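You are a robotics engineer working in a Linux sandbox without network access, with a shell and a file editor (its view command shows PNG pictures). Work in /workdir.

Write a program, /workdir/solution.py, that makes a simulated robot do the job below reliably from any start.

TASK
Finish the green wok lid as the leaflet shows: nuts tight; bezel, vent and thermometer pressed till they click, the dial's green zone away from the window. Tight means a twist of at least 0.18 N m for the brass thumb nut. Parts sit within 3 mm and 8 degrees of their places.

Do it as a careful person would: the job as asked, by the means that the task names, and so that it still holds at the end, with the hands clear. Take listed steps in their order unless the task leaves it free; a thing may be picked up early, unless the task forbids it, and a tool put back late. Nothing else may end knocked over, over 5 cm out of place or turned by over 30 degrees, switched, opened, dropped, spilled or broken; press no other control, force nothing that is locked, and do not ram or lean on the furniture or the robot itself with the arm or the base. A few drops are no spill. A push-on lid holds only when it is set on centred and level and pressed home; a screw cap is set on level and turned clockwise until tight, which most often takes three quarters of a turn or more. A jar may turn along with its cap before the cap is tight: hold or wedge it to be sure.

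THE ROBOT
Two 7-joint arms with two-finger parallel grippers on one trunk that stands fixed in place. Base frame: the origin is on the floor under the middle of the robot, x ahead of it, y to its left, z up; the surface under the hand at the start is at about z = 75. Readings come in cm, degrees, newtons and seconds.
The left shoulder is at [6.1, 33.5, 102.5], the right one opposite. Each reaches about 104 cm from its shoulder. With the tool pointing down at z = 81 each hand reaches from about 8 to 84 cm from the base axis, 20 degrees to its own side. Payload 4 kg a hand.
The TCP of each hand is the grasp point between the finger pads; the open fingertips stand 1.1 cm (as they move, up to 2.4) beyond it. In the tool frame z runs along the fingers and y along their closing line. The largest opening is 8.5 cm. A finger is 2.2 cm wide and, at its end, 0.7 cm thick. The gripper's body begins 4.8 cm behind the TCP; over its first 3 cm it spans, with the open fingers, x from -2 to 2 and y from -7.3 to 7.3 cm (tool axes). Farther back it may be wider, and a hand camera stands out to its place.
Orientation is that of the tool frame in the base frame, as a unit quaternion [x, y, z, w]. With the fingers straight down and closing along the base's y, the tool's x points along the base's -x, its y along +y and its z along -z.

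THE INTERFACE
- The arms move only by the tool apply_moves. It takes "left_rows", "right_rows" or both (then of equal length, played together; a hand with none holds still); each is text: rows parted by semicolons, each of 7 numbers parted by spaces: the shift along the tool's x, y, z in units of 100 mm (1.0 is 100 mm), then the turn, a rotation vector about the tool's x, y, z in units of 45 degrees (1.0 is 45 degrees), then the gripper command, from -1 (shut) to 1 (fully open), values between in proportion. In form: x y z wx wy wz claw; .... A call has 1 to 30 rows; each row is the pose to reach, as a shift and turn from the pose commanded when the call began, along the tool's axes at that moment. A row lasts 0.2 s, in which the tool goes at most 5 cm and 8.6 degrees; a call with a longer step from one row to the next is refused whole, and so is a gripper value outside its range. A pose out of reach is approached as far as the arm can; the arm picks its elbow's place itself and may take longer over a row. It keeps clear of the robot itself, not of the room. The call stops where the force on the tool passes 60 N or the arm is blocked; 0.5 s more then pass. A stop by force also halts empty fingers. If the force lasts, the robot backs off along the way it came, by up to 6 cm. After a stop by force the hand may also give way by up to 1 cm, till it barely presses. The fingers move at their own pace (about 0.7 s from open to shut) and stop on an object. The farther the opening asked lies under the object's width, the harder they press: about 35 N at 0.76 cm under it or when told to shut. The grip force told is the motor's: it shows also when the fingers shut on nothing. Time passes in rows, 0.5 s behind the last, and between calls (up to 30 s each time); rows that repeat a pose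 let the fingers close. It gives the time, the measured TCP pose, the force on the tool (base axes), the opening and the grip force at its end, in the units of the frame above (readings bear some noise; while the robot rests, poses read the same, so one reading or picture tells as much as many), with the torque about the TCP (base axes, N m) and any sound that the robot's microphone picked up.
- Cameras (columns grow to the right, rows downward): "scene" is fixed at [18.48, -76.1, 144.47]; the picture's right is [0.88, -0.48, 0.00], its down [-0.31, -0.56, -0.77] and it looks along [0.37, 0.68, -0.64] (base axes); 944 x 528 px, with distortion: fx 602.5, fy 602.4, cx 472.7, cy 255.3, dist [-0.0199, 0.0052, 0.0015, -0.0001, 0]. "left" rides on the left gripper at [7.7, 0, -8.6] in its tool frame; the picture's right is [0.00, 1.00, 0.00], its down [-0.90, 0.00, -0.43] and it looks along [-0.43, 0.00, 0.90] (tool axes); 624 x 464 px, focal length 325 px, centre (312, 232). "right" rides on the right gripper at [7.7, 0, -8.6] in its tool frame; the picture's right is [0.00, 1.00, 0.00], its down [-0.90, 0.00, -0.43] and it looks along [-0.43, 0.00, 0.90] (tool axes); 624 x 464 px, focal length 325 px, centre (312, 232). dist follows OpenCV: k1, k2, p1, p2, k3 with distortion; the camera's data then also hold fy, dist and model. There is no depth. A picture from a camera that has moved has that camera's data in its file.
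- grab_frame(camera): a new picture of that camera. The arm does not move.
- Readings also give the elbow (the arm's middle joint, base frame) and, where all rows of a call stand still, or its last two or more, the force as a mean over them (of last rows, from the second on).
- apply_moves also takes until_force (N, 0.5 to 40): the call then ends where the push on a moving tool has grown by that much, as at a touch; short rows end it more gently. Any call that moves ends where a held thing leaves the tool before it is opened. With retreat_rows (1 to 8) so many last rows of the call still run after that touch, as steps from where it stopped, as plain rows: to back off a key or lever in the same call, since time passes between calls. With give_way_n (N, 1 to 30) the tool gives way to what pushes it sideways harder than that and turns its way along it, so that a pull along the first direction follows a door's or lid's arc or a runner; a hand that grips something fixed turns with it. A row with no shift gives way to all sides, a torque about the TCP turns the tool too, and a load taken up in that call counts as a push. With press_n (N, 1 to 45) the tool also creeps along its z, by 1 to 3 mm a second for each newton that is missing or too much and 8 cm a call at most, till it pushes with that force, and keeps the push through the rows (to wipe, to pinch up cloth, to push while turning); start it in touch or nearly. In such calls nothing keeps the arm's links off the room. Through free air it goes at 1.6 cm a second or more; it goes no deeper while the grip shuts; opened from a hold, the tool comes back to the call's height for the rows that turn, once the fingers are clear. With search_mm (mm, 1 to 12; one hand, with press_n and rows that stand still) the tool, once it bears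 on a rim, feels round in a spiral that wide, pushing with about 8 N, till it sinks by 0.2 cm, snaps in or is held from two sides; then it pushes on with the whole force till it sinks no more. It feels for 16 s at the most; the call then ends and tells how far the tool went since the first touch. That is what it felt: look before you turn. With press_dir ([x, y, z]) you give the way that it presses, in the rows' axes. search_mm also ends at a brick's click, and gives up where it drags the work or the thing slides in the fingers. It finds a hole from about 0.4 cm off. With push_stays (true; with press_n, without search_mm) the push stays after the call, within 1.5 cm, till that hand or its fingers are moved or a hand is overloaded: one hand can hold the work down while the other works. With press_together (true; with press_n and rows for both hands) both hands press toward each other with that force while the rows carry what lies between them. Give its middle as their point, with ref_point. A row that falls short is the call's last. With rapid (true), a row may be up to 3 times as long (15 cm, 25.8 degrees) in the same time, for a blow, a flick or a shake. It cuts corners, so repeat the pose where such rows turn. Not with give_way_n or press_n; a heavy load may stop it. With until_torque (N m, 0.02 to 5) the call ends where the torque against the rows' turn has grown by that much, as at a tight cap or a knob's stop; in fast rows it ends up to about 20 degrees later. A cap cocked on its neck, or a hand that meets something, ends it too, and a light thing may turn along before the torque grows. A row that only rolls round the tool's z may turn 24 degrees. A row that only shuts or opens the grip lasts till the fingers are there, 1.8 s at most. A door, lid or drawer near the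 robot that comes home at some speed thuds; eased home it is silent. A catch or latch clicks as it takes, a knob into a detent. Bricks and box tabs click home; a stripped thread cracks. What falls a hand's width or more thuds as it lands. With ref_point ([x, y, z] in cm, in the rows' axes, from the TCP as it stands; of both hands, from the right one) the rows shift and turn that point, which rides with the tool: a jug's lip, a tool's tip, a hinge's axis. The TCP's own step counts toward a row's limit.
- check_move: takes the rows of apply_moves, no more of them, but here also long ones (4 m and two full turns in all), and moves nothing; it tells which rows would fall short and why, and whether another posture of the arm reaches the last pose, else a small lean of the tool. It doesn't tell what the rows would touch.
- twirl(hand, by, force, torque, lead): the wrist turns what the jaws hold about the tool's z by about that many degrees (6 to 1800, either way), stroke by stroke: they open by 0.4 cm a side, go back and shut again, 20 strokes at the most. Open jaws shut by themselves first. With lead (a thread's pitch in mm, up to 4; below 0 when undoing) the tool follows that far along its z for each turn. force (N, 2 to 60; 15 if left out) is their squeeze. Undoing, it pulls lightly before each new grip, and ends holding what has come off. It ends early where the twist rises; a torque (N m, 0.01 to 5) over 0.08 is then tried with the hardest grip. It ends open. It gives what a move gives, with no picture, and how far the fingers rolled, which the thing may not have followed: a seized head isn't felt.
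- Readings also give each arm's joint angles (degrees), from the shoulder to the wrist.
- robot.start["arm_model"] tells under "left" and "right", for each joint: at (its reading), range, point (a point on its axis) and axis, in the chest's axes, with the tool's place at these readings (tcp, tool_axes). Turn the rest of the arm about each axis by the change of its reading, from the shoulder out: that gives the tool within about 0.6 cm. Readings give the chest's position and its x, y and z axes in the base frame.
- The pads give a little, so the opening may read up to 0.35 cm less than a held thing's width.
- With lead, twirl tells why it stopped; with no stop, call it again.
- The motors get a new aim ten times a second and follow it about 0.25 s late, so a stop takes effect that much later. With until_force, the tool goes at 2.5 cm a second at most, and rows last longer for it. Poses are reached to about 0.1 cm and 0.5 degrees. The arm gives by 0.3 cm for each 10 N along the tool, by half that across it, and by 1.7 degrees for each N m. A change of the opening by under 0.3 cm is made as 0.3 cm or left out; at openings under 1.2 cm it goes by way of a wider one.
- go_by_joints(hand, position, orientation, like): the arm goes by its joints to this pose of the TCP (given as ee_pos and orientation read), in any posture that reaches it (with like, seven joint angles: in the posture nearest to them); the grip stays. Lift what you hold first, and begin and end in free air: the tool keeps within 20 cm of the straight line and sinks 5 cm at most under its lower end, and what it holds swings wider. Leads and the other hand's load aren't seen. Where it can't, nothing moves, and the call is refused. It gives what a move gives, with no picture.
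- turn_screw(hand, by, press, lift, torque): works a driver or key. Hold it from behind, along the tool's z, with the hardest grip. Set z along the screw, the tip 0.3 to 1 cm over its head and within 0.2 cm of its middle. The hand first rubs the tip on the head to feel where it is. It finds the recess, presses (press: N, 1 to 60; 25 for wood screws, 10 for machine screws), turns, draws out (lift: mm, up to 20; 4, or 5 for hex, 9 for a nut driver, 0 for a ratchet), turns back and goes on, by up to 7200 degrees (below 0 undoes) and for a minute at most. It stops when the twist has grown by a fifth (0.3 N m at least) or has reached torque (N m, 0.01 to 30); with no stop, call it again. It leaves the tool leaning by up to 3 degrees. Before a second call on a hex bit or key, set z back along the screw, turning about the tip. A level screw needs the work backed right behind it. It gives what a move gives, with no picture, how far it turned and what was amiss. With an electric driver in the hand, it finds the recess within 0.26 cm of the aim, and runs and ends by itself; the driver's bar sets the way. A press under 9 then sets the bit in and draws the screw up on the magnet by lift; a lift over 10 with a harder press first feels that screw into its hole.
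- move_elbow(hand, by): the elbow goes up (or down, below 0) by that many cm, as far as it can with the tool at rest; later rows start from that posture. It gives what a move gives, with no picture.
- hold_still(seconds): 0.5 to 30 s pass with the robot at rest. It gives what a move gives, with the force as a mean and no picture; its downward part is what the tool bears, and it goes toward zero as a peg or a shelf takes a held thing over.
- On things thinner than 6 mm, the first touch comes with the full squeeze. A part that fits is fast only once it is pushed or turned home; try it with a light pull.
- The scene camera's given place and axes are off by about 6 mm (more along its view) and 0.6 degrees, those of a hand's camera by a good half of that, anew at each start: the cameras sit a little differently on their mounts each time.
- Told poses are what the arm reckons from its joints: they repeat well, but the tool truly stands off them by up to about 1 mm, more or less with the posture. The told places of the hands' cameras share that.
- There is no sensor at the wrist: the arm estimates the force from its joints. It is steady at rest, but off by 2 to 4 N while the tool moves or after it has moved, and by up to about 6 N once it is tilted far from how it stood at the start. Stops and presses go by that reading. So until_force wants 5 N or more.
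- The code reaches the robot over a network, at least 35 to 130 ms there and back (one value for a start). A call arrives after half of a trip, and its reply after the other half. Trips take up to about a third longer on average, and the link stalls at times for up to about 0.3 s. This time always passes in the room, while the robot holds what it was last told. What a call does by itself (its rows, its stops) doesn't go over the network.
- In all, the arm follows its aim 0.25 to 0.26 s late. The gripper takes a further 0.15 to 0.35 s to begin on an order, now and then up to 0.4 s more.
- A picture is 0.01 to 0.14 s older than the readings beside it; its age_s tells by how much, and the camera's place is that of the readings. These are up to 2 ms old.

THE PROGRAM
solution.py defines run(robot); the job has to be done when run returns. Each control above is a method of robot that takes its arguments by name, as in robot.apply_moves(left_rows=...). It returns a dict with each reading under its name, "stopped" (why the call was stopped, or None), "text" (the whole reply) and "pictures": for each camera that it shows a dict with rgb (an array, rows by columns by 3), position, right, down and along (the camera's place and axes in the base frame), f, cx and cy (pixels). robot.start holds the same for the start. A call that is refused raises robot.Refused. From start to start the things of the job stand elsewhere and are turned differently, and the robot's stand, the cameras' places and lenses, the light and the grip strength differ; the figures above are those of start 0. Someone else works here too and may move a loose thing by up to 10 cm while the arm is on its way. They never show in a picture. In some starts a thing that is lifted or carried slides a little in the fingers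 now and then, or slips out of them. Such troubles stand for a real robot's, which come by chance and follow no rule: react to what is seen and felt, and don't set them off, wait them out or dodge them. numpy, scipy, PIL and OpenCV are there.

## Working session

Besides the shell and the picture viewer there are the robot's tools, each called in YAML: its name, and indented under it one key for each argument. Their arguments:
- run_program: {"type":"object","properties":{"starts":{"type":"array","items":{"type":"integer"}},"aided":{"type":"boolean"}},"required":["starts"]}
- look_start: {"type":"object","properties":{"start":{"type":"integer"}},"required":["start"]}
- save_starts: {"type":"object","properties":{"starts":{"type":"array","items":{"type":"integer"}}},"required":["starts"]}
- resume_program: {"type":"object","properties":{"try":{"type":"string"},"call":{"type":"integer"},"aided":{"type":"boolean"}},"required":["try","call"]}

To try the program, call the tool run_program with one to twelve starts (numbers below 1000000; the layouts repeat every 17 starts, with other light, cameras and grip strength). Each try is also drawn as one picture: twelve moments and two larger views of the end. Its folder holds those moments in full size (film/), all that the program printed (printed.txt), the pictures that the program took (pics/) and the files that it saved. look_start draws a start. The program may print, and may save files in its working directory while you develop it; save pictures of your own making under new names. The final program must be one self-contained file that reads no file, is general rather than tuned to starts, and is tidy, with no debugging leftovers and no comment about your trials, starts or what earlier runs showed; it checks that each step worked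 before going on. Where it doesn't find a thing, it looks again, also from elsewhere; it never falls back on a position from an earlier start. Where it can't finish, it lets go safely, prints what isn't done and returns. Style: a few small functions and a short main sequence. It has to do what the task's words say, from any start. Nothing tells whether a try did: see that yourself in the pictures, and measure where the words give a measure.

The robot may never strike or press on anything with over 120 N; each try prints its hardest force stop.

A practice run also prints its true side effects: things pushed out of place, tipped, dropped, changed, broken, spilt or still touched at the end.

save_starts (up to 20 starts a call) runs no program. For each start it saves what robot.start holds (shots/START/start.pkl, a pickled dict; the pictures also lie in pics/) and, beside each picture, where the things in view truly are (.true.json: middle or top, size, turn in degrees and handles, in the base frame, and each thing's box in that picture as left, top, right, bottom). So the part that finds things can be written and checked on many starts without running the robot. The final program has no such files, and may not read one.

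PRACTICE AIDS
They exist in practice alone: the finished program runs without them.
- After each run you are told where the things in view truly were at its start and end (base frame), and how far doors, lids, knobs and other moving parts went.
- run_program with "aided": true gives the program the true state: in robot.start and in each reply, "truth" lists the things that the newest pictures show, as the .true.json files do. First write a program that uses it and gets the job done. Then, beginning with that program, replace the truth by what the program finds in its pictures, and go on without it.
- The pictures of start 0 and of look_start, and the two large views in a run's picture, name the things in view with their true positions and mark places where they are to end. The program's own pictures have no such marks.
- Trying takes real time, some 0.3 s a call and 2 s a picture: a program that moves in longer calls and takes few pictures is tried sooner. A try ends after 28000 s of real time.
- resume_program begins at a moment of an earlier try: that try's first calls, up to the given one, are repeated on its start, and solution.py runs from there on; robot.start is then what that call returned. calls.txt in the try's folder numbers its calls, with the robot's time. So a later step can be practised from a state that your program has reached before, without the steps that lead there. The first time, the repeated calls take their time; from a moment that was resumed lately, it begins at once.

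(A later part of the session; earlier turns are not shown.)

```bash
cd /workdir; cat src/f_plan.py src/h_bench.py
```

```text
# ---------------------------------------------------------------- choosing a grip

CLEARANCE, SQUEEZE = 1.0, 0.8
STEEPEST = 62.0
GRAZE = 0.06    # so much of the gap under the fingertips may be given up to take a thin part


@dataclass
class Load:
    """A part in the fingers, with its pose in the tool frame and its width between them."""
    name: str
    held: np.ndarray
    width: float
    tilted: float = 0.0    # how it lay when it was taken
    misses: int = 0        # how often it would not go in

    def shape(self):
        free = SHAPES[self.name]
        return Solid(np.minimum(free.profile, [free.radius - KINDS[self.name].squash, np.inf]), free.core, free.marks)


@dataclass
class Goal:
    """The poses that a part may be given. If it is keyed, only the first is right and the others are its spins."""
    poses: np.ndarray
    step: Step = None
    keyed: bool = False
    lean: float = STEEPEST
    drop: float = 0.2
    proud: float = 0.3


@dataclass
class Plan:
    """The tool's poses for taking a part and for setting it, and how far above its goal it has to be let go."""
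    cost: float
    arm: Arm
    load: Load
    goal: Goal
    place: np.ndarray
    drop: float
    pick: np.ndarray = None
    part: Thing = None


def cheapest(plans):
    return min((plan for plan in plans if plan and np.isfinite(plan.cost)), key=lambda plan: plan.cost, default=None)


@functools.cache
def grips(name):
    """The ways to hold a part across its axis, each with a cost for how little of it the pads cover."""
    shape, kind, found = SHAPES[name], KINDS[name], []
    heights = np.arange(0.01, shape.height, 0.02)
    radii = shape.CELL * np.array([np.flatnonzero(shape.section[int(h / shape.CELL) + 1]).max() for h in heights])
    offsets = (0, -0.6, 0.6, -2.5, 2.5) if shape.long else (0,) if kind.wall else (0, -0.35, 0.35, -0.7, 0.7)
    depths = (-0.45, -0.3) * shape.long + (-0.1, 0.05, 0.15, 0.3, 0.45, 0.65, 0.9)
    for lean, offset, depth in itertools.product(range(-180, 180, 10), offsets, depths):
        axes, along, off = tool_axes(0, lean).T, offset * shape.long, offset * (not shape.long)
        x, _, z = (np.outer(heights - kind.grip_height, axes[:, 2]) + [off, 0, -depth]).T
        radius = radii[(np.abs(x) < PAD_HALF_WIDTH + 0.2) & (z < 0.15)].max(initial=0)
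        covered = 0.02 * np.sum((np.abs(x) < PAD_HALF_WIDTH - 0.2) & (z < 0) & (radii > radius - 0.09))
        if covered < 0.19 or radius < np.interp(kind.grip_height, heights, radii) - 0.1:
            continue
        width = kind.wall or 2 * (radius + shape.core[1])
        cost = 8 * (1.3 - min(covered / min(0.8, 0.7 * shape.height), 1) - min(depth + 0.15, 0.3)) + 2 * abs(offset)
        rolls = [roll for roll in (0, -5, 5, -9, 9, -13, 13) if not roll or (shape.long and depth > abs(roll) / 35)]
        for side, roll in itertools.product((-1, 1) if kind.wall else (0,), rolls):
            middle = [off, side * (shape.radius - width / 2), fingertip(width) - depth]
            rolled = axes @ turn([1, 0, 0], roll)
            held = pose(middle - rolled @ [along, 0, kind.grip_height], rolled)
            found.append((cost + abs(roll) / 2, Load(name, held, width)))
    return found


def spins(shape, first=0):
    """The turns about its axis that leave a part's outline as it is."""
    return np.array([pose(axes=turn(UP, first + angle)) for angle in range(0, 360, 180 if shape.long else 10)])


def leans(tools):
    return 180 - tilt(tools)


def rate(arm, relief, load, tools, goal=None):
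    """The cost of having the hand at each of these poses, and how far above each it has to stay."""
    rise = goal.step.depth + 0.5 if goal and goal.step else 0
    costs = np.maximum(arm.strain(tools), arm.strain(shifted(tools, rise * UP)))
    costs += (leans(tools) / 28) ** 2 + leans(tools) / 20
    costs[(leans(tools) > (goal.lean + 2 if goal else STEEPEST)) | (np.abs(tools[:, 2, 1]) > 0.3)] = np.inf
    if goal and not goal.step:    # a part that lies on its side is best taken up again with its top toward the robot
        costs += 8 * (1 + tools[:, 0, :3] @ load.held[:3, 2])
    lifts, able = np.zeros(len(tools)), np.isfinite(costs)
    if able.any():
        needed = np.maximum(*[relief.lift_needed(tools[able], hand_points(round(load.width + extra, 1)))
                              for extra in (0, CLEARANCE)])
        lifts[able] = np.maximum(needed[:, 0], 0)
        cramped = (needed[:, 1:3] > lifts[able, None] + 0.11) @ [4, 1.5] + 0.5 * (needed[:, 3] > lifts[able] + 2.1)
        costs[able] += np.where(needed[:, 0] > (goal.drop if goal else GRAZE), np.inf, cramped + 2 * lifts[able])
    return costs, lifts


def suits(load, goal):
    """A part that is to be screwed on has to lie on the axis of the wrist."""
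    return goal.lean > 0 or (abs(load.held[0, 3]) < 0.2 and tilt(load.held) > 176)


def plan_place(arm, relief, load, goal):
    """The easiest way for an arm to bring a load to its goal."""
    held = load.held
    if not goal.keyed and not load.shape.long:
        held = held @ pose(axes=turn(UP, heading(held[1, :2]) - 90))
    places = goal.poses[:1 if goal.keyed else None] @ inverse(held)
    costs, lifts = rate(arm, relief, load, places, replace(goal, lean=goal.lean + 3, drop=goal.drop + 0.25))
    costs += np.abs(arm.posture(places)[3] - arm.posture(arm.tool[None])[3]) / 200
    best = costs.argmin()
    return Plan(costs[best] if suits(load, goal) else np.inf, arm, load, goal, places[best], lifts[best])


def plan_move(arms, relief, part, goal):
    """The easiest way for one arm to take a part from where it is to its goal, or None."""
    lying = 3 < tilt(part.where) < 177 and not part.shape.long
    turns = spins(part.shape, heading(part.where[2, :2]) if lying else 0)
    options, best = [], None
    for cost, load in grips(part.name):
        least = [leans(poses @ inverse(load.held)).min() for poses in (part.where @ turns, goal.poses)]
        if least[0] <= STEEPEST and least[1] <= goal.lean + 2 and suits(load, goal):
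            options.append((cost + sum(least) / 20, cost, load))
    for (least, cost, load), arm in itertools.product(sorted(options, key=lambda option: option[0]), arms):
        if best and least > best.cost:
            break
        picks = part.where @ turns @ inverse(load.held)
        pick_costs = rate(arm, relief, load, picks)[0]
        if not np.isfinite(pick_costs).any():
            continue
        places = (goal.poses[0] @ turns if goal.keyed else goal.poses) @ inverse(load.held)
        place_costs, lifts = rate(arm, relief, load, places, goal)
        rolls = np.abs(arm.posture(picks)[3][:, None] - arm.posture(places)[3])
        costs = cost + pick_costs[:, None] + place_costs + rolls / 200
        if goal.keyed:
            costs[~np.eye(len(costs), dtype=bool)] = np.inf
        i, j = np.unravel_index(costs.argmin(), costs.shape)
        taken = Load(part.name, inverse(picks[i]) @ part.where, load.width, tilt(part.where))
        best = cheapest([best, Plan(costs[i, j], arm, taken, goal, places[j], lifts[j], picks[i], part)])
    return best


def seat_goal(step, lid):
    kind, poses = KINDS[step.name], step.on(lid) @ spins(SHAPES[step.name])
    return Goal(poses, step, step.name == 'thermometer', kind.lean, kind.drop, kind.proud)


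def table_goal(name, rest, relief):
    """The part lying at this tilt on one of the roomiest spots of the table that both arms reach."""
    shape, poses = SHAPES[name], []
    spots = level_grid([50, 0, TABLE], (12, 30), 0.5)
    room = 0.5 * cv2.distanceTransform(np.uint8(relief.under(spots)[..., 2] <= TABLE), cv2.DIST_L2, 5)
    worth = np.minimum(room, shape.span + 7) - np.linalg.norm(spots - [47, 0, TABLE], axis=-1) / 10
    worth[room < shape.span + 1] = -np.inf
    while len(poses) < 4 * 36 and np.isfinite(worth.max()):
        spot = spots[np.unravel_index(worth.argmax(), worth.shape)]
        worth[np.linalg.norm(spots - spot, axis=-1) < 10] = -np.inf
        for angle, flip in zip(range(0, 360, 10), itertools.cycle((0, 180))):
            poses.append(resting(shape, turn(UP, angle) @ turn([0, 1, 0], rest) @ turn(UP, flip), spot, relief))
    return Goal(np.array(poses or [pose([0, 0, 0])]))


def goals(step, lid, relief, tilted):
    """Where a part that is tilted so far may go next: onto the lid, else where it can be taken in a better way."""
    dial = step.name == 'thermometer'
    if not dial or tilted < 70:
        yield seat_goal(step, lid)
    if dial:
        yield replace(seat_goal(replace(step, seat=step.entry - 1), lid), keyed=False, proud=0.3)
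    for rest in KINDS[step.name].rests[dial or step.name == 'valve':]:
        if rest < max(tilted + 20, 60):
            yield table_goal(step.name, rest, relief)


# ---------------------------------------------------------------- keeping track of the table

LOOKOUTS = [(50, 38, 0), (50, 10, 0), (68, 16, 25), (68, 40, 25)]


class Bench:
    """The arms and what is known of the table: the lid with what is mounted on it, the fixtures and the loose parts."""

    def __init__(self, robot):
        self.arms = [Arm(robot, side) for side in ('left', 'right')]
        self.lid, self.fixtures, self.parts, self.done, self.tours = None, {}, [], [], 0

    @property
    def holder(self):
        return next((arm for arm in self.arms if arm.load), None)

    @property
    def wanted(self):
        return [step.name for step in STEPS if step not in self.done]

    @property
    def assembly(self):
        return Group(*SHAPES['lid'].members, *[(SHAPES[step.name], (*step.spot, step.seat)) for step in self.done])

    @property
    def flat_lid(self):
        return pose([*self.lid.where[:2, 3], TABLE], turn(UP, heading(self.lid.where[:3, 0])))

    @property
    def ground(self):
        return Relief([self.lid, self.fixtures['board']])

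    def things(self, but=None):
        return [thing for thing in (self.lid, *self.fixtures.values(), *self.parts) if thing and thing is not but]

    def relief(self, but=None):
        return Relief(self.things(but))

    def tick_off(self, step):
        self.done.append(step)
        self.lid.shape = self.assembly

    def forget_one(self, step):
        """The step's part is on its place: no find there is a loose part, nor is one more of its kind than are left."""
        self.parts = [part for part in self.parts if distance(part.where, step.on(self.lid)) > 1.4]
        alike = sorted((part for part in self.parts if part.name == step.name), key=lambda part: -part.score)
        for part in alike[self.wanted.count(step.name) - 1:]:
            self.parts.remove(part)

    def go(self, arm, tool):
        """Takes one arm to a pose, once the other is out of its way."""
        relief = self.relief()
        for other in self.arms:
            if other is not arm:
                other.park(relief)
        arm.travel(tool, relief)

    def park(self):
        for arm in self.arms:
            arm.park(self.relief())

    def tour(self):
        """Pictures of the whole table, each time from other places than the last."""
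        back, inward = np.array([(0, 0), (3, -6), (4, 7)][self.tours % 3])
        self.tours += 1
        views = []
        for arm, (x, y, pitch) in itertools.product(self.arms, LOOKOUTS):
            arm.width = arm.width if arm.load else FULL_OPENING
            self.go(arm, pose([x - back, (y - inward) * arm.sign, TABLE + 26], tool_axes(180, pitch)))
            views.append(arm.look())
        return views

    def survey(self):
        """Finds everything afresh."""
        views, last_seen, angles = self.tour(), [], range(0, 360, 10)
        if self.lid:
            last_seen, angles = [self.flat_lid], heading(self.lid.where[:3, 0]) + np.arange(-40, 41, 10)
        lid = fitted_all_round(find_patch('lid', 'green', views, (0,)), self.assembly, views, angles, last_seen)
        board = find_patch('board', 'pine', views, range(0, 180, 10))
        board = fitted_all_round(board, board.shape, views, (0, 180))
        note('survey lid %.2f' % lid.score, fmt(lid.where), 'board %.2f' % board.score, fmt(board.where))  #D
        if lid.score < BARELY_MET:
            raise Setback('the lid is not made out')
        self.lid = lid
        self.fixtures.update(board=board, leaflet=find_patch('leaflet', 'print', views, range(-10, 11, 2)))
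        self.find_loose_parts(views)

    def find_loose_parts(self, views):
        """Keeps the clearest finds of each kind, as many as are still to be mounted."""
        found = [replace(part, score=RECOGNISED + 0.1, sure=False) for part in self.parts if part.camouflaged]
        wanted, ground, self.parts = self.wanted, self.ground, []
        if self.holder:
            wanted.remove(self.holder.load.name)
        mounted = [Thing(step.name, step.on(self.lid)) for step in self.done]
        found += [part for name in dict.fromkeys(wanted) for part in find_parts(name, views, ground, self.things())]
        for part in sorted(found, key=lambda part: -part.score):
            alike = [other for other in mounted if KINDS[other.name].colour == KINDS[part.name].colour]
            taken = any(other.covers(part.middle) or part.covers(other.middle) for other in self.parts)
            taken |= any(other.covers(part.middle) for other in alike)
            if part.score > FAINT: note('   ', part.name, '%.2f' % part.score, fmt(part.where), 'sure' * bool(part.sure), 'x' * bool(taken or part.name not in wanted))  #D
            if part.score > FAINT and part.name in wanted and not taken:
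                wanted.remove(part.name)
                self.parts.append(part)
                if part.name == 'shield' and part.score > SURE and part.where[2, 3] > TABLE + 1:
                    self.fixtures.setdefault('stand', Thing('stand', part.where))

    def views_of(self, point):
        """Two close pictures of a point, from different sides."""
        aims = itertools.product(range(0, 360, 15), (-25, 0, 25))
        tools = np.array([pose(point, tool_axes(*aim)) @ pose([0.5, 0, -8.5]) for aim in aims])
        lifts = np.maximum(self.relief().lift_needed(tools, hand_points(FULL_OPENING))[:, -1], 0)
        tools[:, 2, 3] += lifts
        rays = (tools @ MOUNT)[:, :3, 2]
        costs = np.array([arm.strain(tools) + lifts + distance(arm.tool, tools[0]) / 100 for arm in self.arms])
        costs = costs[:, :, None] + costs[:, None] + np.abs(angle_between(rays[:, None], rays) - 65) / 8
        index, *pair = np.unravel_index(costs.argmin(), costs.shape)
        if not np.isfinite(costs.min()):
            raise Setback('it is out of reach')
        arm, views = self.arms[index], []
        arm.width = FULL_OPENING
        for tool in tools[pair]:
            self.go(arm, tool)
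            views.append(arm.look())
        return views

    def scrutinise(self, part):
        """Makes sure from nearby where a part is and how it lies."""
        views = self.views_of(part.middle)
        self.parts.remove(part)
        seen = best_reading(part.name, part.middle, heading(part.where[:3, 0]), views, self.ground, self.things())
        if not seen.sure:
            seen = max(seen, propped(seen, views, self.ground, self.things()), key=lambda found: found.score)
        note('scrutinised', part.name, '%.2f' % seen.score, fmt(seen.where), 'tilt %.0f' % tilt(seen.where), seen.sure)  #D
        if not seen.bears_out(part):
            raise Setback(f'the {part.name} is not where it seemed to be')
        self.parts.append(replace(seen, sure=True))

    def follow_lid(self, views, others=()):
        """Measures the lid again, since it slides a little under the work."""
        where, met = fit_from_round_about(self.lid.shape, self.flat_lid, views, [0.4, 0.4, 0.15, 0.2, 0.2, 1.5], others)
        note('lid met %.2f' % met, fmt(where))  #D
        if met < BARELY_MET:
            raise Setback('the lid is not where it was')
        self.lid.where = where
```

```bash
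cd /workdir; cat src/i_work.py
```

```text
# ---------------------------------------------------------------- taking a part

NUDGE = 3.5    # how far the fingers go to push a part free


def sighted(bench, arm, part):
    """The part, measured once more from where the hand is."""
    others = bench.things(but=part)
    near = Surroundings(part.name, part.middle, [arm.look()], others)
    guesses = part.where, near.match(part.where).where
    fits = [refined(where, near, others, loose=3 < tilt(where) < 177) for where in guesses]
    seen = max(fits, key=lambda found: found.score)
    note('sighted %.2f' % seen.score, seen.where[:3, 3] - part.where[:3, 3], fmt(seen.where))  #D
    if not seen.bears_out(part) or distance(seen.where, part.where) > 1:
        raise Setback(f'the {part.name} is not where it was')
    return seen


def inspect_load(arm):
    """Measures how the part sits in the fingers, where it may have slid or tipped. Gives the picture."""
    load, view = arm.load, arm.look()
    axis = view.tool[:3, :3] @ load.held[:3, 2]
    across = unit(np.cross(view.tool[:3, 1], axis))
    roll = 4 if load.shape.long or KINDS[load.name].wall else 0.5
    slack = [0.25, 0.03, 0.12, roll, 3, 4 if load.name == 'thermometer' else 0.3]
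    tips, view.held, fits = pose([0, 0, fingertip(load.width) - 0.4]), [], []
    for x, z, pitch in itertools.product((0, -0.4, 0.4), (0, 0.4), (0, -12, 12)):
        guess = view.tool @ tips @ pose([x, 0, z], turn([0, 1, 0], pitch)) @ inverse(tips) @ load.held
        where, met = fit(load.shape, guess, [view], slack, (5, 4, 3, 2, 2), np.c_[across, np.cross(axis, across), axis])
        fits.append(Thing(load.name, where, met + 0.2 * (not fits)))
        if fits[0].score > WELL_MET + 0.2:
            break
    view.held = [max(fits, key=lambda part: part.score)]
    old = load.held  #D
    load.held = inverse(view.tool) @ view.held[0].where
    note('held', load.name, 'met %.2f' % (fits[0].score - .2), 'best %d %.2f' % (fits.index(view.held[0]), max([0] + [f.score for f in fits[1:]])), 'moved', load.held[:3, 3] - old[:3, 3], Rotation.from_matrix(load.held[:3, :3] @ old[:3, :3].T).as_rotvec(degrees=True), 'w', arm.opening)  #D
    return view


def grip(arm, load, tool):
    """Closes the fingers at this pose, or else a little deeper. Tells by how much they had to go deeper."""
    for deeper in 0, 0.5:
        arm.lower(arm.tool[2, 3] - tool[2, 3] + deeper)
        if arm.tool[2, 3] > tool[2, 3] + 0.4:
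            raise Setback(f'something is in the way of the {load.name}')
        arm.open_to(0 if KINDS[load.name].locks else load.width - SQUEEZE)
        if abs(arm.opening - load.width) < 0.5:
            return deeper
        arm.open_to(max(arm.opening, load.width) + CLEARANCE)
    raise Setback(f'the fingers did not get the {load.name}')


def pick(bench, plan):
    """Takes the part up, unless it proves to be turned otherwise than the plan has it."""
    arm, load = plan.arm, plan.load
    arm.width = load.width + CLEARANCE
    bench.go(arm, shifted(plan.pick, 4.5 * UP))
    plan.part.where = sighted(bench, arm, plan.part).where
    tool = plan.part.where @ inverse(load.held)
    if angle_between(tool[:3, 1], plan.pick[:3, 1]) < 15:
        arm.settle(shifted(tool, 2 * UP))
        if not grip(arm, load, tool):
            load.held[[0, 2], 3] = (inverse(arm.tool) @ plan.part.where)[[0, 2], 3]
        arm.load = load
        bench.parts.remove(plan.part)
        arm.rise(4)
        inspect_load(arm)


def plan_fetch(bench, step, part):
    """The easiest way to take a part that a step needs, straight to the lid if that can be done; or None."""
    relief = bench.relief(but=part)
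    ways = (plan_move(bench.arms, relief, part, goal) for goal in goals(step, bench.lid, relief, tilt(part.where)))
    plan = next(filter(None, ways), None)
    return plan and replace(plan, cost=plan.cost + 50 * (plan.goal.step is not step) + 100 * (part.score < SURE))


def plan_nudge(bench, part):
    """The easiest push with shut fingers against a part's flank that has free room ahead of it, or None."""
    relief, points, plans = bench.relief(but=part), apply(part.where, part.shape.points), []
    bottom = points[:, 2].min()
    for way in ring_edges(0, 1, 24)[:, :3]:
        behind = (part.middle - points) @ way
        flank, top = behind.max(), points[behind > behind.max() - 0.6, 2].max()
        ahead = relief.under(points + np.multiply.outer([1, 2, 3], way)[:, None])[..., 1:3]
        crowding = np.clip(ahead - bottom - 0.2, 0, 1).mean()
        start = [*(part.middle - (flank + 1.2) * way)[:2], max(top - 0.6, bottom + 0.12)]
        for arm, side, pitch in itertools.product(bench.arms, (-90, 90), (-30, 0, 30)):
            tool = pose(start, turn(UP, heading(way) + side)) @ inverse(lowest_edge(0, pitch))
            tools = between(tool, shifted(tool, NUDGE * way), 0, 0.5)
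            cost = rate(arm, relief, Load(part.name, pose(), 0), tools)[0].max() + flank + 40 * crowding
            plans.append(Plan(cost, arm, None, None, tools[-1], 0, tool, part))
    return cheapest(plans)


def nudge(bench, step, part):
    """Pushes a part that can't be taken as it lies a little way off, or over."""
    plan = plan_nudge(bench, part) if distance(part.where, step.on(bench.lid)) > 1 else None
    if plan:
        note('nudge', plan.arm.side, 'cost %.1f' % plan.cost, fmt(part.where), plan.pick[:3, 3], plan.place[:3, 3])  #D
        plan.arm.width = 0
        bench.go(plan.arm, shifted(plan.pick, 4 * UP))
        plan.arm.settle(shifted(plan.pick, 1.5 * UP))
        plan.arm.lower(1.5)
        plan.arm.play(between(plan.arm.tool, plan.place, 0, 0.3), until_force=7)
        plan.arm.rise(4)


def fetch(bench, step):
    """Gets a part for the step into one of the hands."""
    for _ in range(5):
        parts = [part for part in bench.parts if part.name == step.name]
        if not parts:
            raise Setback(f'the {step.name} is not to be seen')
        plan = cheapest(plan_fetch(bench, step, part) for part in parts)
        part = plan.part if plan else parts[0]
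        if plan and part.sure: note('===== fetch', step.name, plan.arm.side, 'cost %.1f' % plan.cost, 'from', fmt(plan.part.where), 'held', fmt(plan.load.held), 'leans %.0f %.0f' % (leans(plan.pick), leans(plan.place)))  #D
        if not part.sure:
            bench.scrutinise(part)
        elif plan:
            pick(bench, plan)
        else:
            nudge(bench, step, part)
            raise Setback(f'the {step.name} could not be taken as it lay')
        if bench.holder:
            return bench.holder
    raise Setback(f'the {step.name} is not made out')


# ---------------------------------------------------------------- setting it

TWISTS = 0.22, 0.28    # N m, for the nuts
PUSHES = 33, 40        # N, for the parts that click
MOST_MISSES = 2        # a part that would not go in so often is taken anew


def route(bench, arm, step):
    """Where the part in the fingers goes: onto the lid if it is held well for that, else onto the table."""
    relief, load = bench.relief(), arm.load
    options = [goal for goal in goals(step, bench.lid, relief, load.tilted)
               if not goal.step or load.misses < MOST_MISSES]
    options.append(replace(table_goal(load.name, 180 - tilt(load.held), relief), drop=1.5))
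    plan = next(filter(None, (cheapest([plan_place(arm, relief, load, goal)]) for goal in options)), None)
    if not plan:
        raise Setback(f'there is no room for the {load.name}')
    note('route', 'seat' if plan.goal.step is step else 'hole' if plan.goal.step else 'table', 'cost %.1f drop %.2f lean %.0f' % (plan.cost, plan.drop, leans(plan.place)))  #D
    return plan


def release(arm):
    """Lets go. Gives the part as it was left."""
    load, arm.load = arm.load, None
    part = Thing(load.name, arm.tool @ load.held, SURE)
    arm.open_to(load.width + CLEARANCE)
    return part


def set_down(bench, plan):
    arm, where = plan.arm, plan.place @ plan.load.held
    bench.go(arm, shifted(plan.place, (plan.drop + 3) * UP))
    inspect_load(arm)
    arm.settle(shifted(where @ inverse(arm.load.held), (plan.drop + 1) * UP))
    arm.lower(1.3, stride=0.15)
    bench.parts.append(release(arm))
    arm.rise(4)


def seating_pose(bench, plan):
    """The tool's pose that has the load on its seat, by the latest measurements of both."""
    held = plan.arm.load.held
    seat, planned = levelled(plan.goal.step.on(bench.lid)), levelled(plan.place @ held)
    if plan.load.shape.long:
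        seat = seat @ pose(axes=turn(UP, 180 * (seat[:3, 0] @ planned[:3, 0] < 0)))
    elif not plan.goal.keyed:
        seat[:3, :3] = planned[:3, :3]
    return seat @ inverse(held)


def line_up(bench, plan):
    """Brings the load to just above its place. Gives the tool's pose that seats it, or None if it has slid too far."""
    arm, step = plan.arm, plan.goal.step
    high = max(step.entry + 3.3, STUD_TOP + 1) - step.seat
    bench.go(arm, shifted(plan.place, high * UP) @ pose([0, 3 * plan.load.shape.long, 0]))
    for above in 1.4, 0.4:
        view = inspect_load(arm)
        if above > 1 or not plan.load.shape.long:
            bench.follow_lid([view])
        tool = seating_pose(bench, plan)
        if angle_between(tool[:3, 2], plan.place[:3, 2]) > 7 or not suits(arm.load, plan.goal):
            return None
        arm.settle(shifted(tool, (step.depth + above) * UP))
    return tool


def enter(plan, tool):
    """Lowers the load, and feels for the way on wherever it bears on a rim. Tells whether it went in."""
    arm, step = plan.arm, plan.goal.step
    enough = plan.drop + plan.goal.proud

    def left():
        return arm.tool[2, 3] - tool[2, 3]

    arm.lower(left() - plan.drop + 0.2)
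    note('after lower: left %.2f' % left(), 'lateral', (arm.tool - tool)[:2, 3])  #D
    for _ in range(2):
        if left() > enough:
            arm.play(np.array([arm.tool] * 5), press_n=10, search_mm=3, press_dir=(-UP @ arm.tool[:3, :3]).tolist())
            note('after search: left %.2f' % left(), 'lateral', (arm.tool - tool)[:2, 3])  #D
        if left() < enough + 0.3:
            return True
    return left() < step.depth - 1.5


def tighten(arm):
    """Screws down the nut between the fingers. The hardest twist is a short one, lest the lid turn along."""
    for _ in range(6):
        stopped = arm.twirl(720, TWISTS[0])
        if stopped:
            arm.locked = int('torque' in stopped)
            break
    if arm.locked > 0:
        arm.twirl(20, TWISTS[1])


def insert(bench, plan, step):
    """Sets the load on the lid, and pushes or screws it home if that is its own place. Tells whether it is there."""
    arm, load = plan.arm, plan.load
    tool = line_up(bench, plan)
    if tool is None or not enter(plan, tool):
        load.misses += 1
        arm.rise(3)
        return False
    if step.name == 'nut':
        arm.load = None
        tighten(arm)
    else:
        if KINDS[step.name].locks and plan.goal.step is step:
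            arm.push(arm.tool[2, 3] - tool[2, 3], PUSHES[0])
            note('after push: left %.2f' % (arm.tool - tool)[2, 3], arm.locked > 0)  #D
        release(arm)
    arm.rise(load.shape.height + 3)
    return True


# ---------------------------------------------------------------- making sure that it is home

def seen_in_place(bench, step, views):
    """The part as it shows on its seat, or above it and perhaps cocked."""
    bench.follow_lid(views, [Thing(step.name, step.on(bench.lid))])
    shape, seat, dial = SHAPES[step.name], step.on(bench.lid), step.name == 'thermometer'
    found = []
    for by in (0, 11, 40)[:2 + (step.spot != WINDOW)]:
        tips = [turn(turn(UP, angle)[0], by) for angle in range(0, 360, 45 if by else 360)]
        for gap, tip in itertools.product(np.arange(0, step.depth + 0.4, 0.3), tips):
            pivot = min(step.depth, gap + shape.height / 2)
            where = seat @ pose(pivot * UP, tip) @ pose((gap - pivot) * UP)
            where, met = fit(shape, dial_turned(where, views) if dial else where, views,
                             [0.06, 0.06, 0.15, 3, 3, 5 if dial else 0.3], others=[bench.lid])
            found.append(Thing(step.name, where, met - 0.02 * gap))
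        part = max(found, key=lambda part: part.score)
        if part.score > 0.55:
            break
    colour = Surroundings(step.name, part.middle, views, [bench.lid]).match(part.where, 0).score
    note('in place? met %.2f colour %.2f' % (part.score, colour), fmt(inverse(seat) @ part.where), len(found), np.array([f.score for f in found[:8]]))  #D
    return replace(part, score=part.score + colour, sure=True)


def empty_hand_over(bench, step, gap, width, depth, pitches=range(-30, 31, 10)):
    """Brings an empty hand over a part on the lid, to take it so deep below its top. Gives the plan for that."""
    goal, relief, plans = replace(seat_goal(step, bench.lid), keyed=False), bench.relief(), []
    for arm, pitch in itertools.product(bench.arms, pitches):
        as_if_held = Load(step.name, lowest_edge(width, pitch) @ pose((depth - SHAPES[step.name].height) * UP), width)
        plan = plan_place(arm, relief, as_if_held, goal)
        plans.append(replace(plan, cost=plan.cost + distance(arm.tool, plan.place) / 10))
    plan = cheapest(plans)
    if not plan:
        raise Setback(f'the hand does not get at the {step.name}')
    note('empty hand', plan.arm.side, 'cost %.1f' % plan.cost, 'lean %.0f' % (180 - tilt(plan.place)))  #D
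    plan.arm.width = width
    bench.go(plan.arm, shifted(plan.place, (gap + depth + 3) * UP))
    plan.arm.settle(shifted(plan.place, (gap + depth + 0.5) * UP))
    return plan


def drive_home(bench, step, gap, force):
    """Screws a nut down further, or pushes any other part with the fingertips. Gives a picture, and the gap it felt."""
    radius, felt = SHAPES[step.name].radius, np.inf
    if step.name == 'nut':
        arm = empty_hand_over(bench, step, gap, 2 * radius + CLEARANCE, 0.85, [0]).arm
        arm.lower(1.35)
        tighten(arm)
    else:
        width = 1.2 if step.spot in STUDS else 2 * radius - 1.5 if step.name in ('seal', 'bezel') else 0
        plan = empty_hand_over(bench, step, gap, width, 0)
        arm = plan.arm
        arm.push(gap + 0.5, force if KINDS[step.name].locks else force / 3)
        felt = arm.tool[2, 3] - plan.place[2, 3]
        note('felt %.2f' % felt)  #D
    arm.rise(4)
    arm.open_to(2 * radius + CLEARANCE)
    return arm.look(), felt


def turn_dial(bench, step, gap, by):
    """Takes the thermometer by its rim and turns it where it stands. Gives a picture."""
    width, seat = 2 * SHAPES[step.name].radius, step.on(bench.lid)
    arm = empty_hand_over(bench, step, gap, width + CLEARANCE, 0.8).arm
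    arm.lower(1.3)
    arm.open_to(width - SQUEEZE)
    turns = [seat @ pose(axes=turn(UP, angle)) @ inverse(seat) for angle in np.linspace(0, np.clip(by, -20, 20), 8)]
    arm.play(np.array(turns + turns[-1:]) @ arm.tool, until_torque=0.5)
    arm.open_to(width + CLEARANCE)
    arm.rise(4)
    return arm.look()


def secure(bench, step, views):
    """Checks a part on the lid and helps it home. Tells whether it is; if not, it counts as loose again."""
    felt, locks, forces = np.inf, KINDS[step.name].locks, list(PUSHES)
    for _ in range(6):
        part = seen_in_place(bench, step, views)
        if part.score < FAINT:
            raise Setback(f'the {step.name} is not on its place')
        bench.forget_one(step)
        off = inverse(step.on(bench.lid)) @ part.where
        gap, twist = max(off[2, 3], 0), heading(off[:3, 0]) * (step.name == 'thermometer')
        locked = sum(arm.locked for arm in bench.arms) > 0
        down = abs(felt) < 0.3 or (gap < 0.3 + 0.3 * (locked and step.name != 'nut') and tilt(off) < 6)
        if down and (locked or not locks) and abs(twist) < 5:
            return True
        if not forces or (step.name == 'thermometer' and gap > 1.4 and (abs(twist) > 5 or tilt(off) > 6)):
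            break
        if abs(twist) > 3:
            views = [turn_dial(bench, step, gap, -twist)]
        else:
            *views, felt = drive_home(bench, step, gap, forces.pop(0))
    bench.parts.append(part)
    return False


def draw_lid_nearer(bench, step):
    """A nut is turned with the tool upright. Where no arm reaches that far, the lid is slid nearer by its bar."""
    tool = pose(step.on(bench.lid)[:3, 3] + 4 * UP, tool_axes(0))
    excess = min(arm.posture(tool[None])[0][0] for arm in bench.arms) - EASY_REACH
    if excess > 0:
        bar = next(done for done in bench.done if done.name == 'bar')
        width, way = 2.8, [-min(excess + 1.2, 3.5), 0, 0]
        arm = empty_hand_over(bench, bar, 0, width + CLEARANCE, 1).arm
        arm.lower(1.5)
        arm.open_to(width - SQUEEZE)
        arm.follow(between(arm.tool, shifted(arm.tool, way), 0, 0.3))
        arm.open_to(width + CLEARANCE)
        arm.rise(5)
        bench.lid.where = shifted(bench.lid.where, way)
        bench.follow_lid([arm.look()])


# ---------------------------------------------------------------- the job

MOST_MOVES = 12


def advance(bench, step):
    """Takes a step's part one move further. Tells whether it is home."""
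    if step.name == 'nut' and not bench.holder:
        draw_lid_nearer(bench, step)
    arm = bench.holder or fetch(bench, step)
    plan = route(bench, arm, step)
    if not plan.goal.step:
        set_down(bench, plan)
        return False
    return insert(bench, plan, step) and secure(bench, step, [arm.look()])


def take_stock(bench, step):
    """Looks at everything afresh. If the step's part is not on the table, tells whether it is home on the lid."""
    bench.park()
    bench.survey()
    seat = step.on(bench.lid)
    loose = [part for part in bench.parts
             if part.name == step.name and part.score > SURE and distance(part.where, seat) > 1.4]
    if bench.holder or len(loose) >= bench.wanted.count(step.name):
        return False
    views = bench.views_of(apply(seat, SHAPES[step.name].middle))
    return seen_in_place(bench, step, views).score > FAINT and secure(bench, step, views)


def mount(bench, step):
    """Gets one part home, in as many moves as it takes. Tells whether it did."""
    move = advance if bench.lid else take_stock
    for arm in bench.arms:
        arm.locked = 0
    for _ in range(MOST_MOVES):
        try:
            if move(bench, step):
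                bench.tick_off(step)
                note('DONE', step.name)  #D
                return True
            move = advance
        except Setback as setback:
            print(f'{step.name}: {setback}')
            note('SETBACK', step.name, setback)  #D
            move = take_stock
    return False


def let_go(bench, step):
    """Sets down what is still held: on a free spot if the hand gets there, else on whatever is below it."""
    arm = bench.holder
    if arm:
        arm.load.misses = MOST_MISSES
        try:
            set_down(bench, route(bench, arm, step))
        except Setback as setback:
            print(f'{step.name}: {setback}')
    if bench.holder:
        arm.lower(arm.tool[2, 3] - TABLE)
        release(arm)


def run(robot):
    bench = Bench(robot)
    try:
        for arm in bench.arms:
            arm.go_home_by_joints()
        for step in STEPS:
            if not mount(bench, step):
                let_go(bench, step)
                break
        bench.park()
    except Setback as setback:
        print(f'Stopped, as {setback}.')
    print('Not done: ' + ', '.join(bench.wanted) if bench.wanted else 'The lid is finished.')
```

```bash
cd /workdir; cat /tmp/chain.py; cat /tmp/swivel.py; nproc
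```

```text
exec(open('dev/lib.py').read())
import random
def note(*a): pass
rng=np.random.default_rng(int(sys.argv[1])); N=int(sys.argv[2]); only=sys.argv[3:] 
W={}
cases=[(i,r) for i,s in enumerate(STEPS) if i not in (7,10,13) for r in KINDS[s.name].rests if r and (not only or s.name in only)]
for n in range(N):
    s=int(rng.integers(17)); i,rest=cases[n%len(cases)]; step=STEPS[i]
    if s not in W: W[s]=world(s)
    arms,fix,parts=W[s]
    b=Bench.__new__(Bench); b.arms=arms; b.done=STEPS[:i]; b.lid=Thing('lid',fix[0].where,1); b.lid.shape=b.assembly; b.fixtures={f.name:f for f in fix[1:]}
    w=b.wanted[1:]; b.parts=[]
    for p in parts:
        if p.name in w: w.remove(p.name); b.parts.append(Thing(p.name,p.where,0.5))
    rel=b.relief(); sh=SHAPES[step.name]
    while True:
        pt=np.array([rng.uniform(36,80),rng.uniform(-42,42),75])
        where=resting(sh,turn(UP,rng.uniform(0,360))@turn([1,0,0],rest),pt,Relief([]))
        if rel.under(apply(where,sh.points))[:,1].max()<=75: break
    part=Thing(step.name,where,2,sure=True); others=b.parts; out=[]; t=time.time()
    for move in range(6):
        b.parts=[p for p in others if p.name!=step.name]+[part]
        plan=plan_fetch(b,step,part)
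        if not plan: out.append("DEAD"); break
        b.parts.remove(part); plan.arm.load=plan.load
        try: r=route(b,plan.arm,step)
        except Setback: out.append('NOROUTE'); plan.arm.load=None; break
        plan.arm.load=None; end=r.place@plan.load.held
        out.append('%s%.0f:%s(%.0f/%.0f)'%(plan.arm.side[0],plan.cost%50,'seat' if r.goal.step is step else 'hole' if r.goal.step else '%.0f@%.0f'%(tilt(end),heading(end[:3,2])),leans(plan.pick),leans(r.place)))
        if r.goal.step is step: break
        part=Thing(step.name,end,2,sure=True)
    else: out.append('LOOP')
    print(s,step.name,rest,pt[:2].round(0),'%.0f'%heading(where[:3,2]),' '.join(out),'%.0fs'%(time.time()-t),flush=True)
exec(open('/workdir/dev/lib.py').read())
import re
st=load('/workdir/runs/024_start115/start.pkl'); chest=pose(st['chest position'],np.transpose(st['chest axes']))
arms={s:Arm(R(st),s) for s in('left','right')}
def fk(side,q):
    m=st['arm_model'][side]; T=np.eye(4); pts=[]
    for at,p,a,v in zip(m['at'],m['point'],m['axis'],q):
        pts.append(apply(chest@T,p)); T=T@pose(p)@pose(axes=turn(a,v-at))@pose(-np.array(p))
    return chest@T@pose(m['tcp'],np.transpose(m['tool_axes'])),np.array(pts)
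print(st['arm_model']['left']['range'])
rows=[]
for f in sorted(glob.glob('/workdir/runs/0[12][0-9]_start*/log.txt')):
    prev={}
    for l in open(f):
        m=re.match(r'  #(\d+) t\d+ apply (left|right)_rows=(\d+).* q \[(.*?)\] \|(.*)',l)
        if not m: continue
        side=m.group(2); q=np.array(m.group(4).split(),float); T,P=fk(side,q); a=arms[side]
        w=a.to_wrist(T[None])[0]; al=unit(w); e=P[3]-a.shoulder; up=unit(UP-al*al[2]); sw=np.degrees(np.arctan2(e@np.cross(al,up),e@up))*a.sign
        po=[x[0] for x in a.posture(T[None])]
        rows.append((f.split('/')[-2],int(m.group(1)),side,sw,prev.get(side,0),w*[1,a.sign,1],po,q,'out of reach' in m.group(5),P[3][2])); prev[side]=sw
pickle.dump(rows,open('/tmp/sw.pkl','wb'))
print(len(rows))
for r in rows:
    if abs(r[3])>60 and abs(r[4])<60: print(r[0],r[1],r[2][0],'sw %.0f from %.0f'%r[3:5],'w',r[5].round(0),'reach/slope/bend/roll',np.round(r[6]),r[7].astype(int),'SHORT'*r[8],'elb z %.0f'%r[9])
2
```

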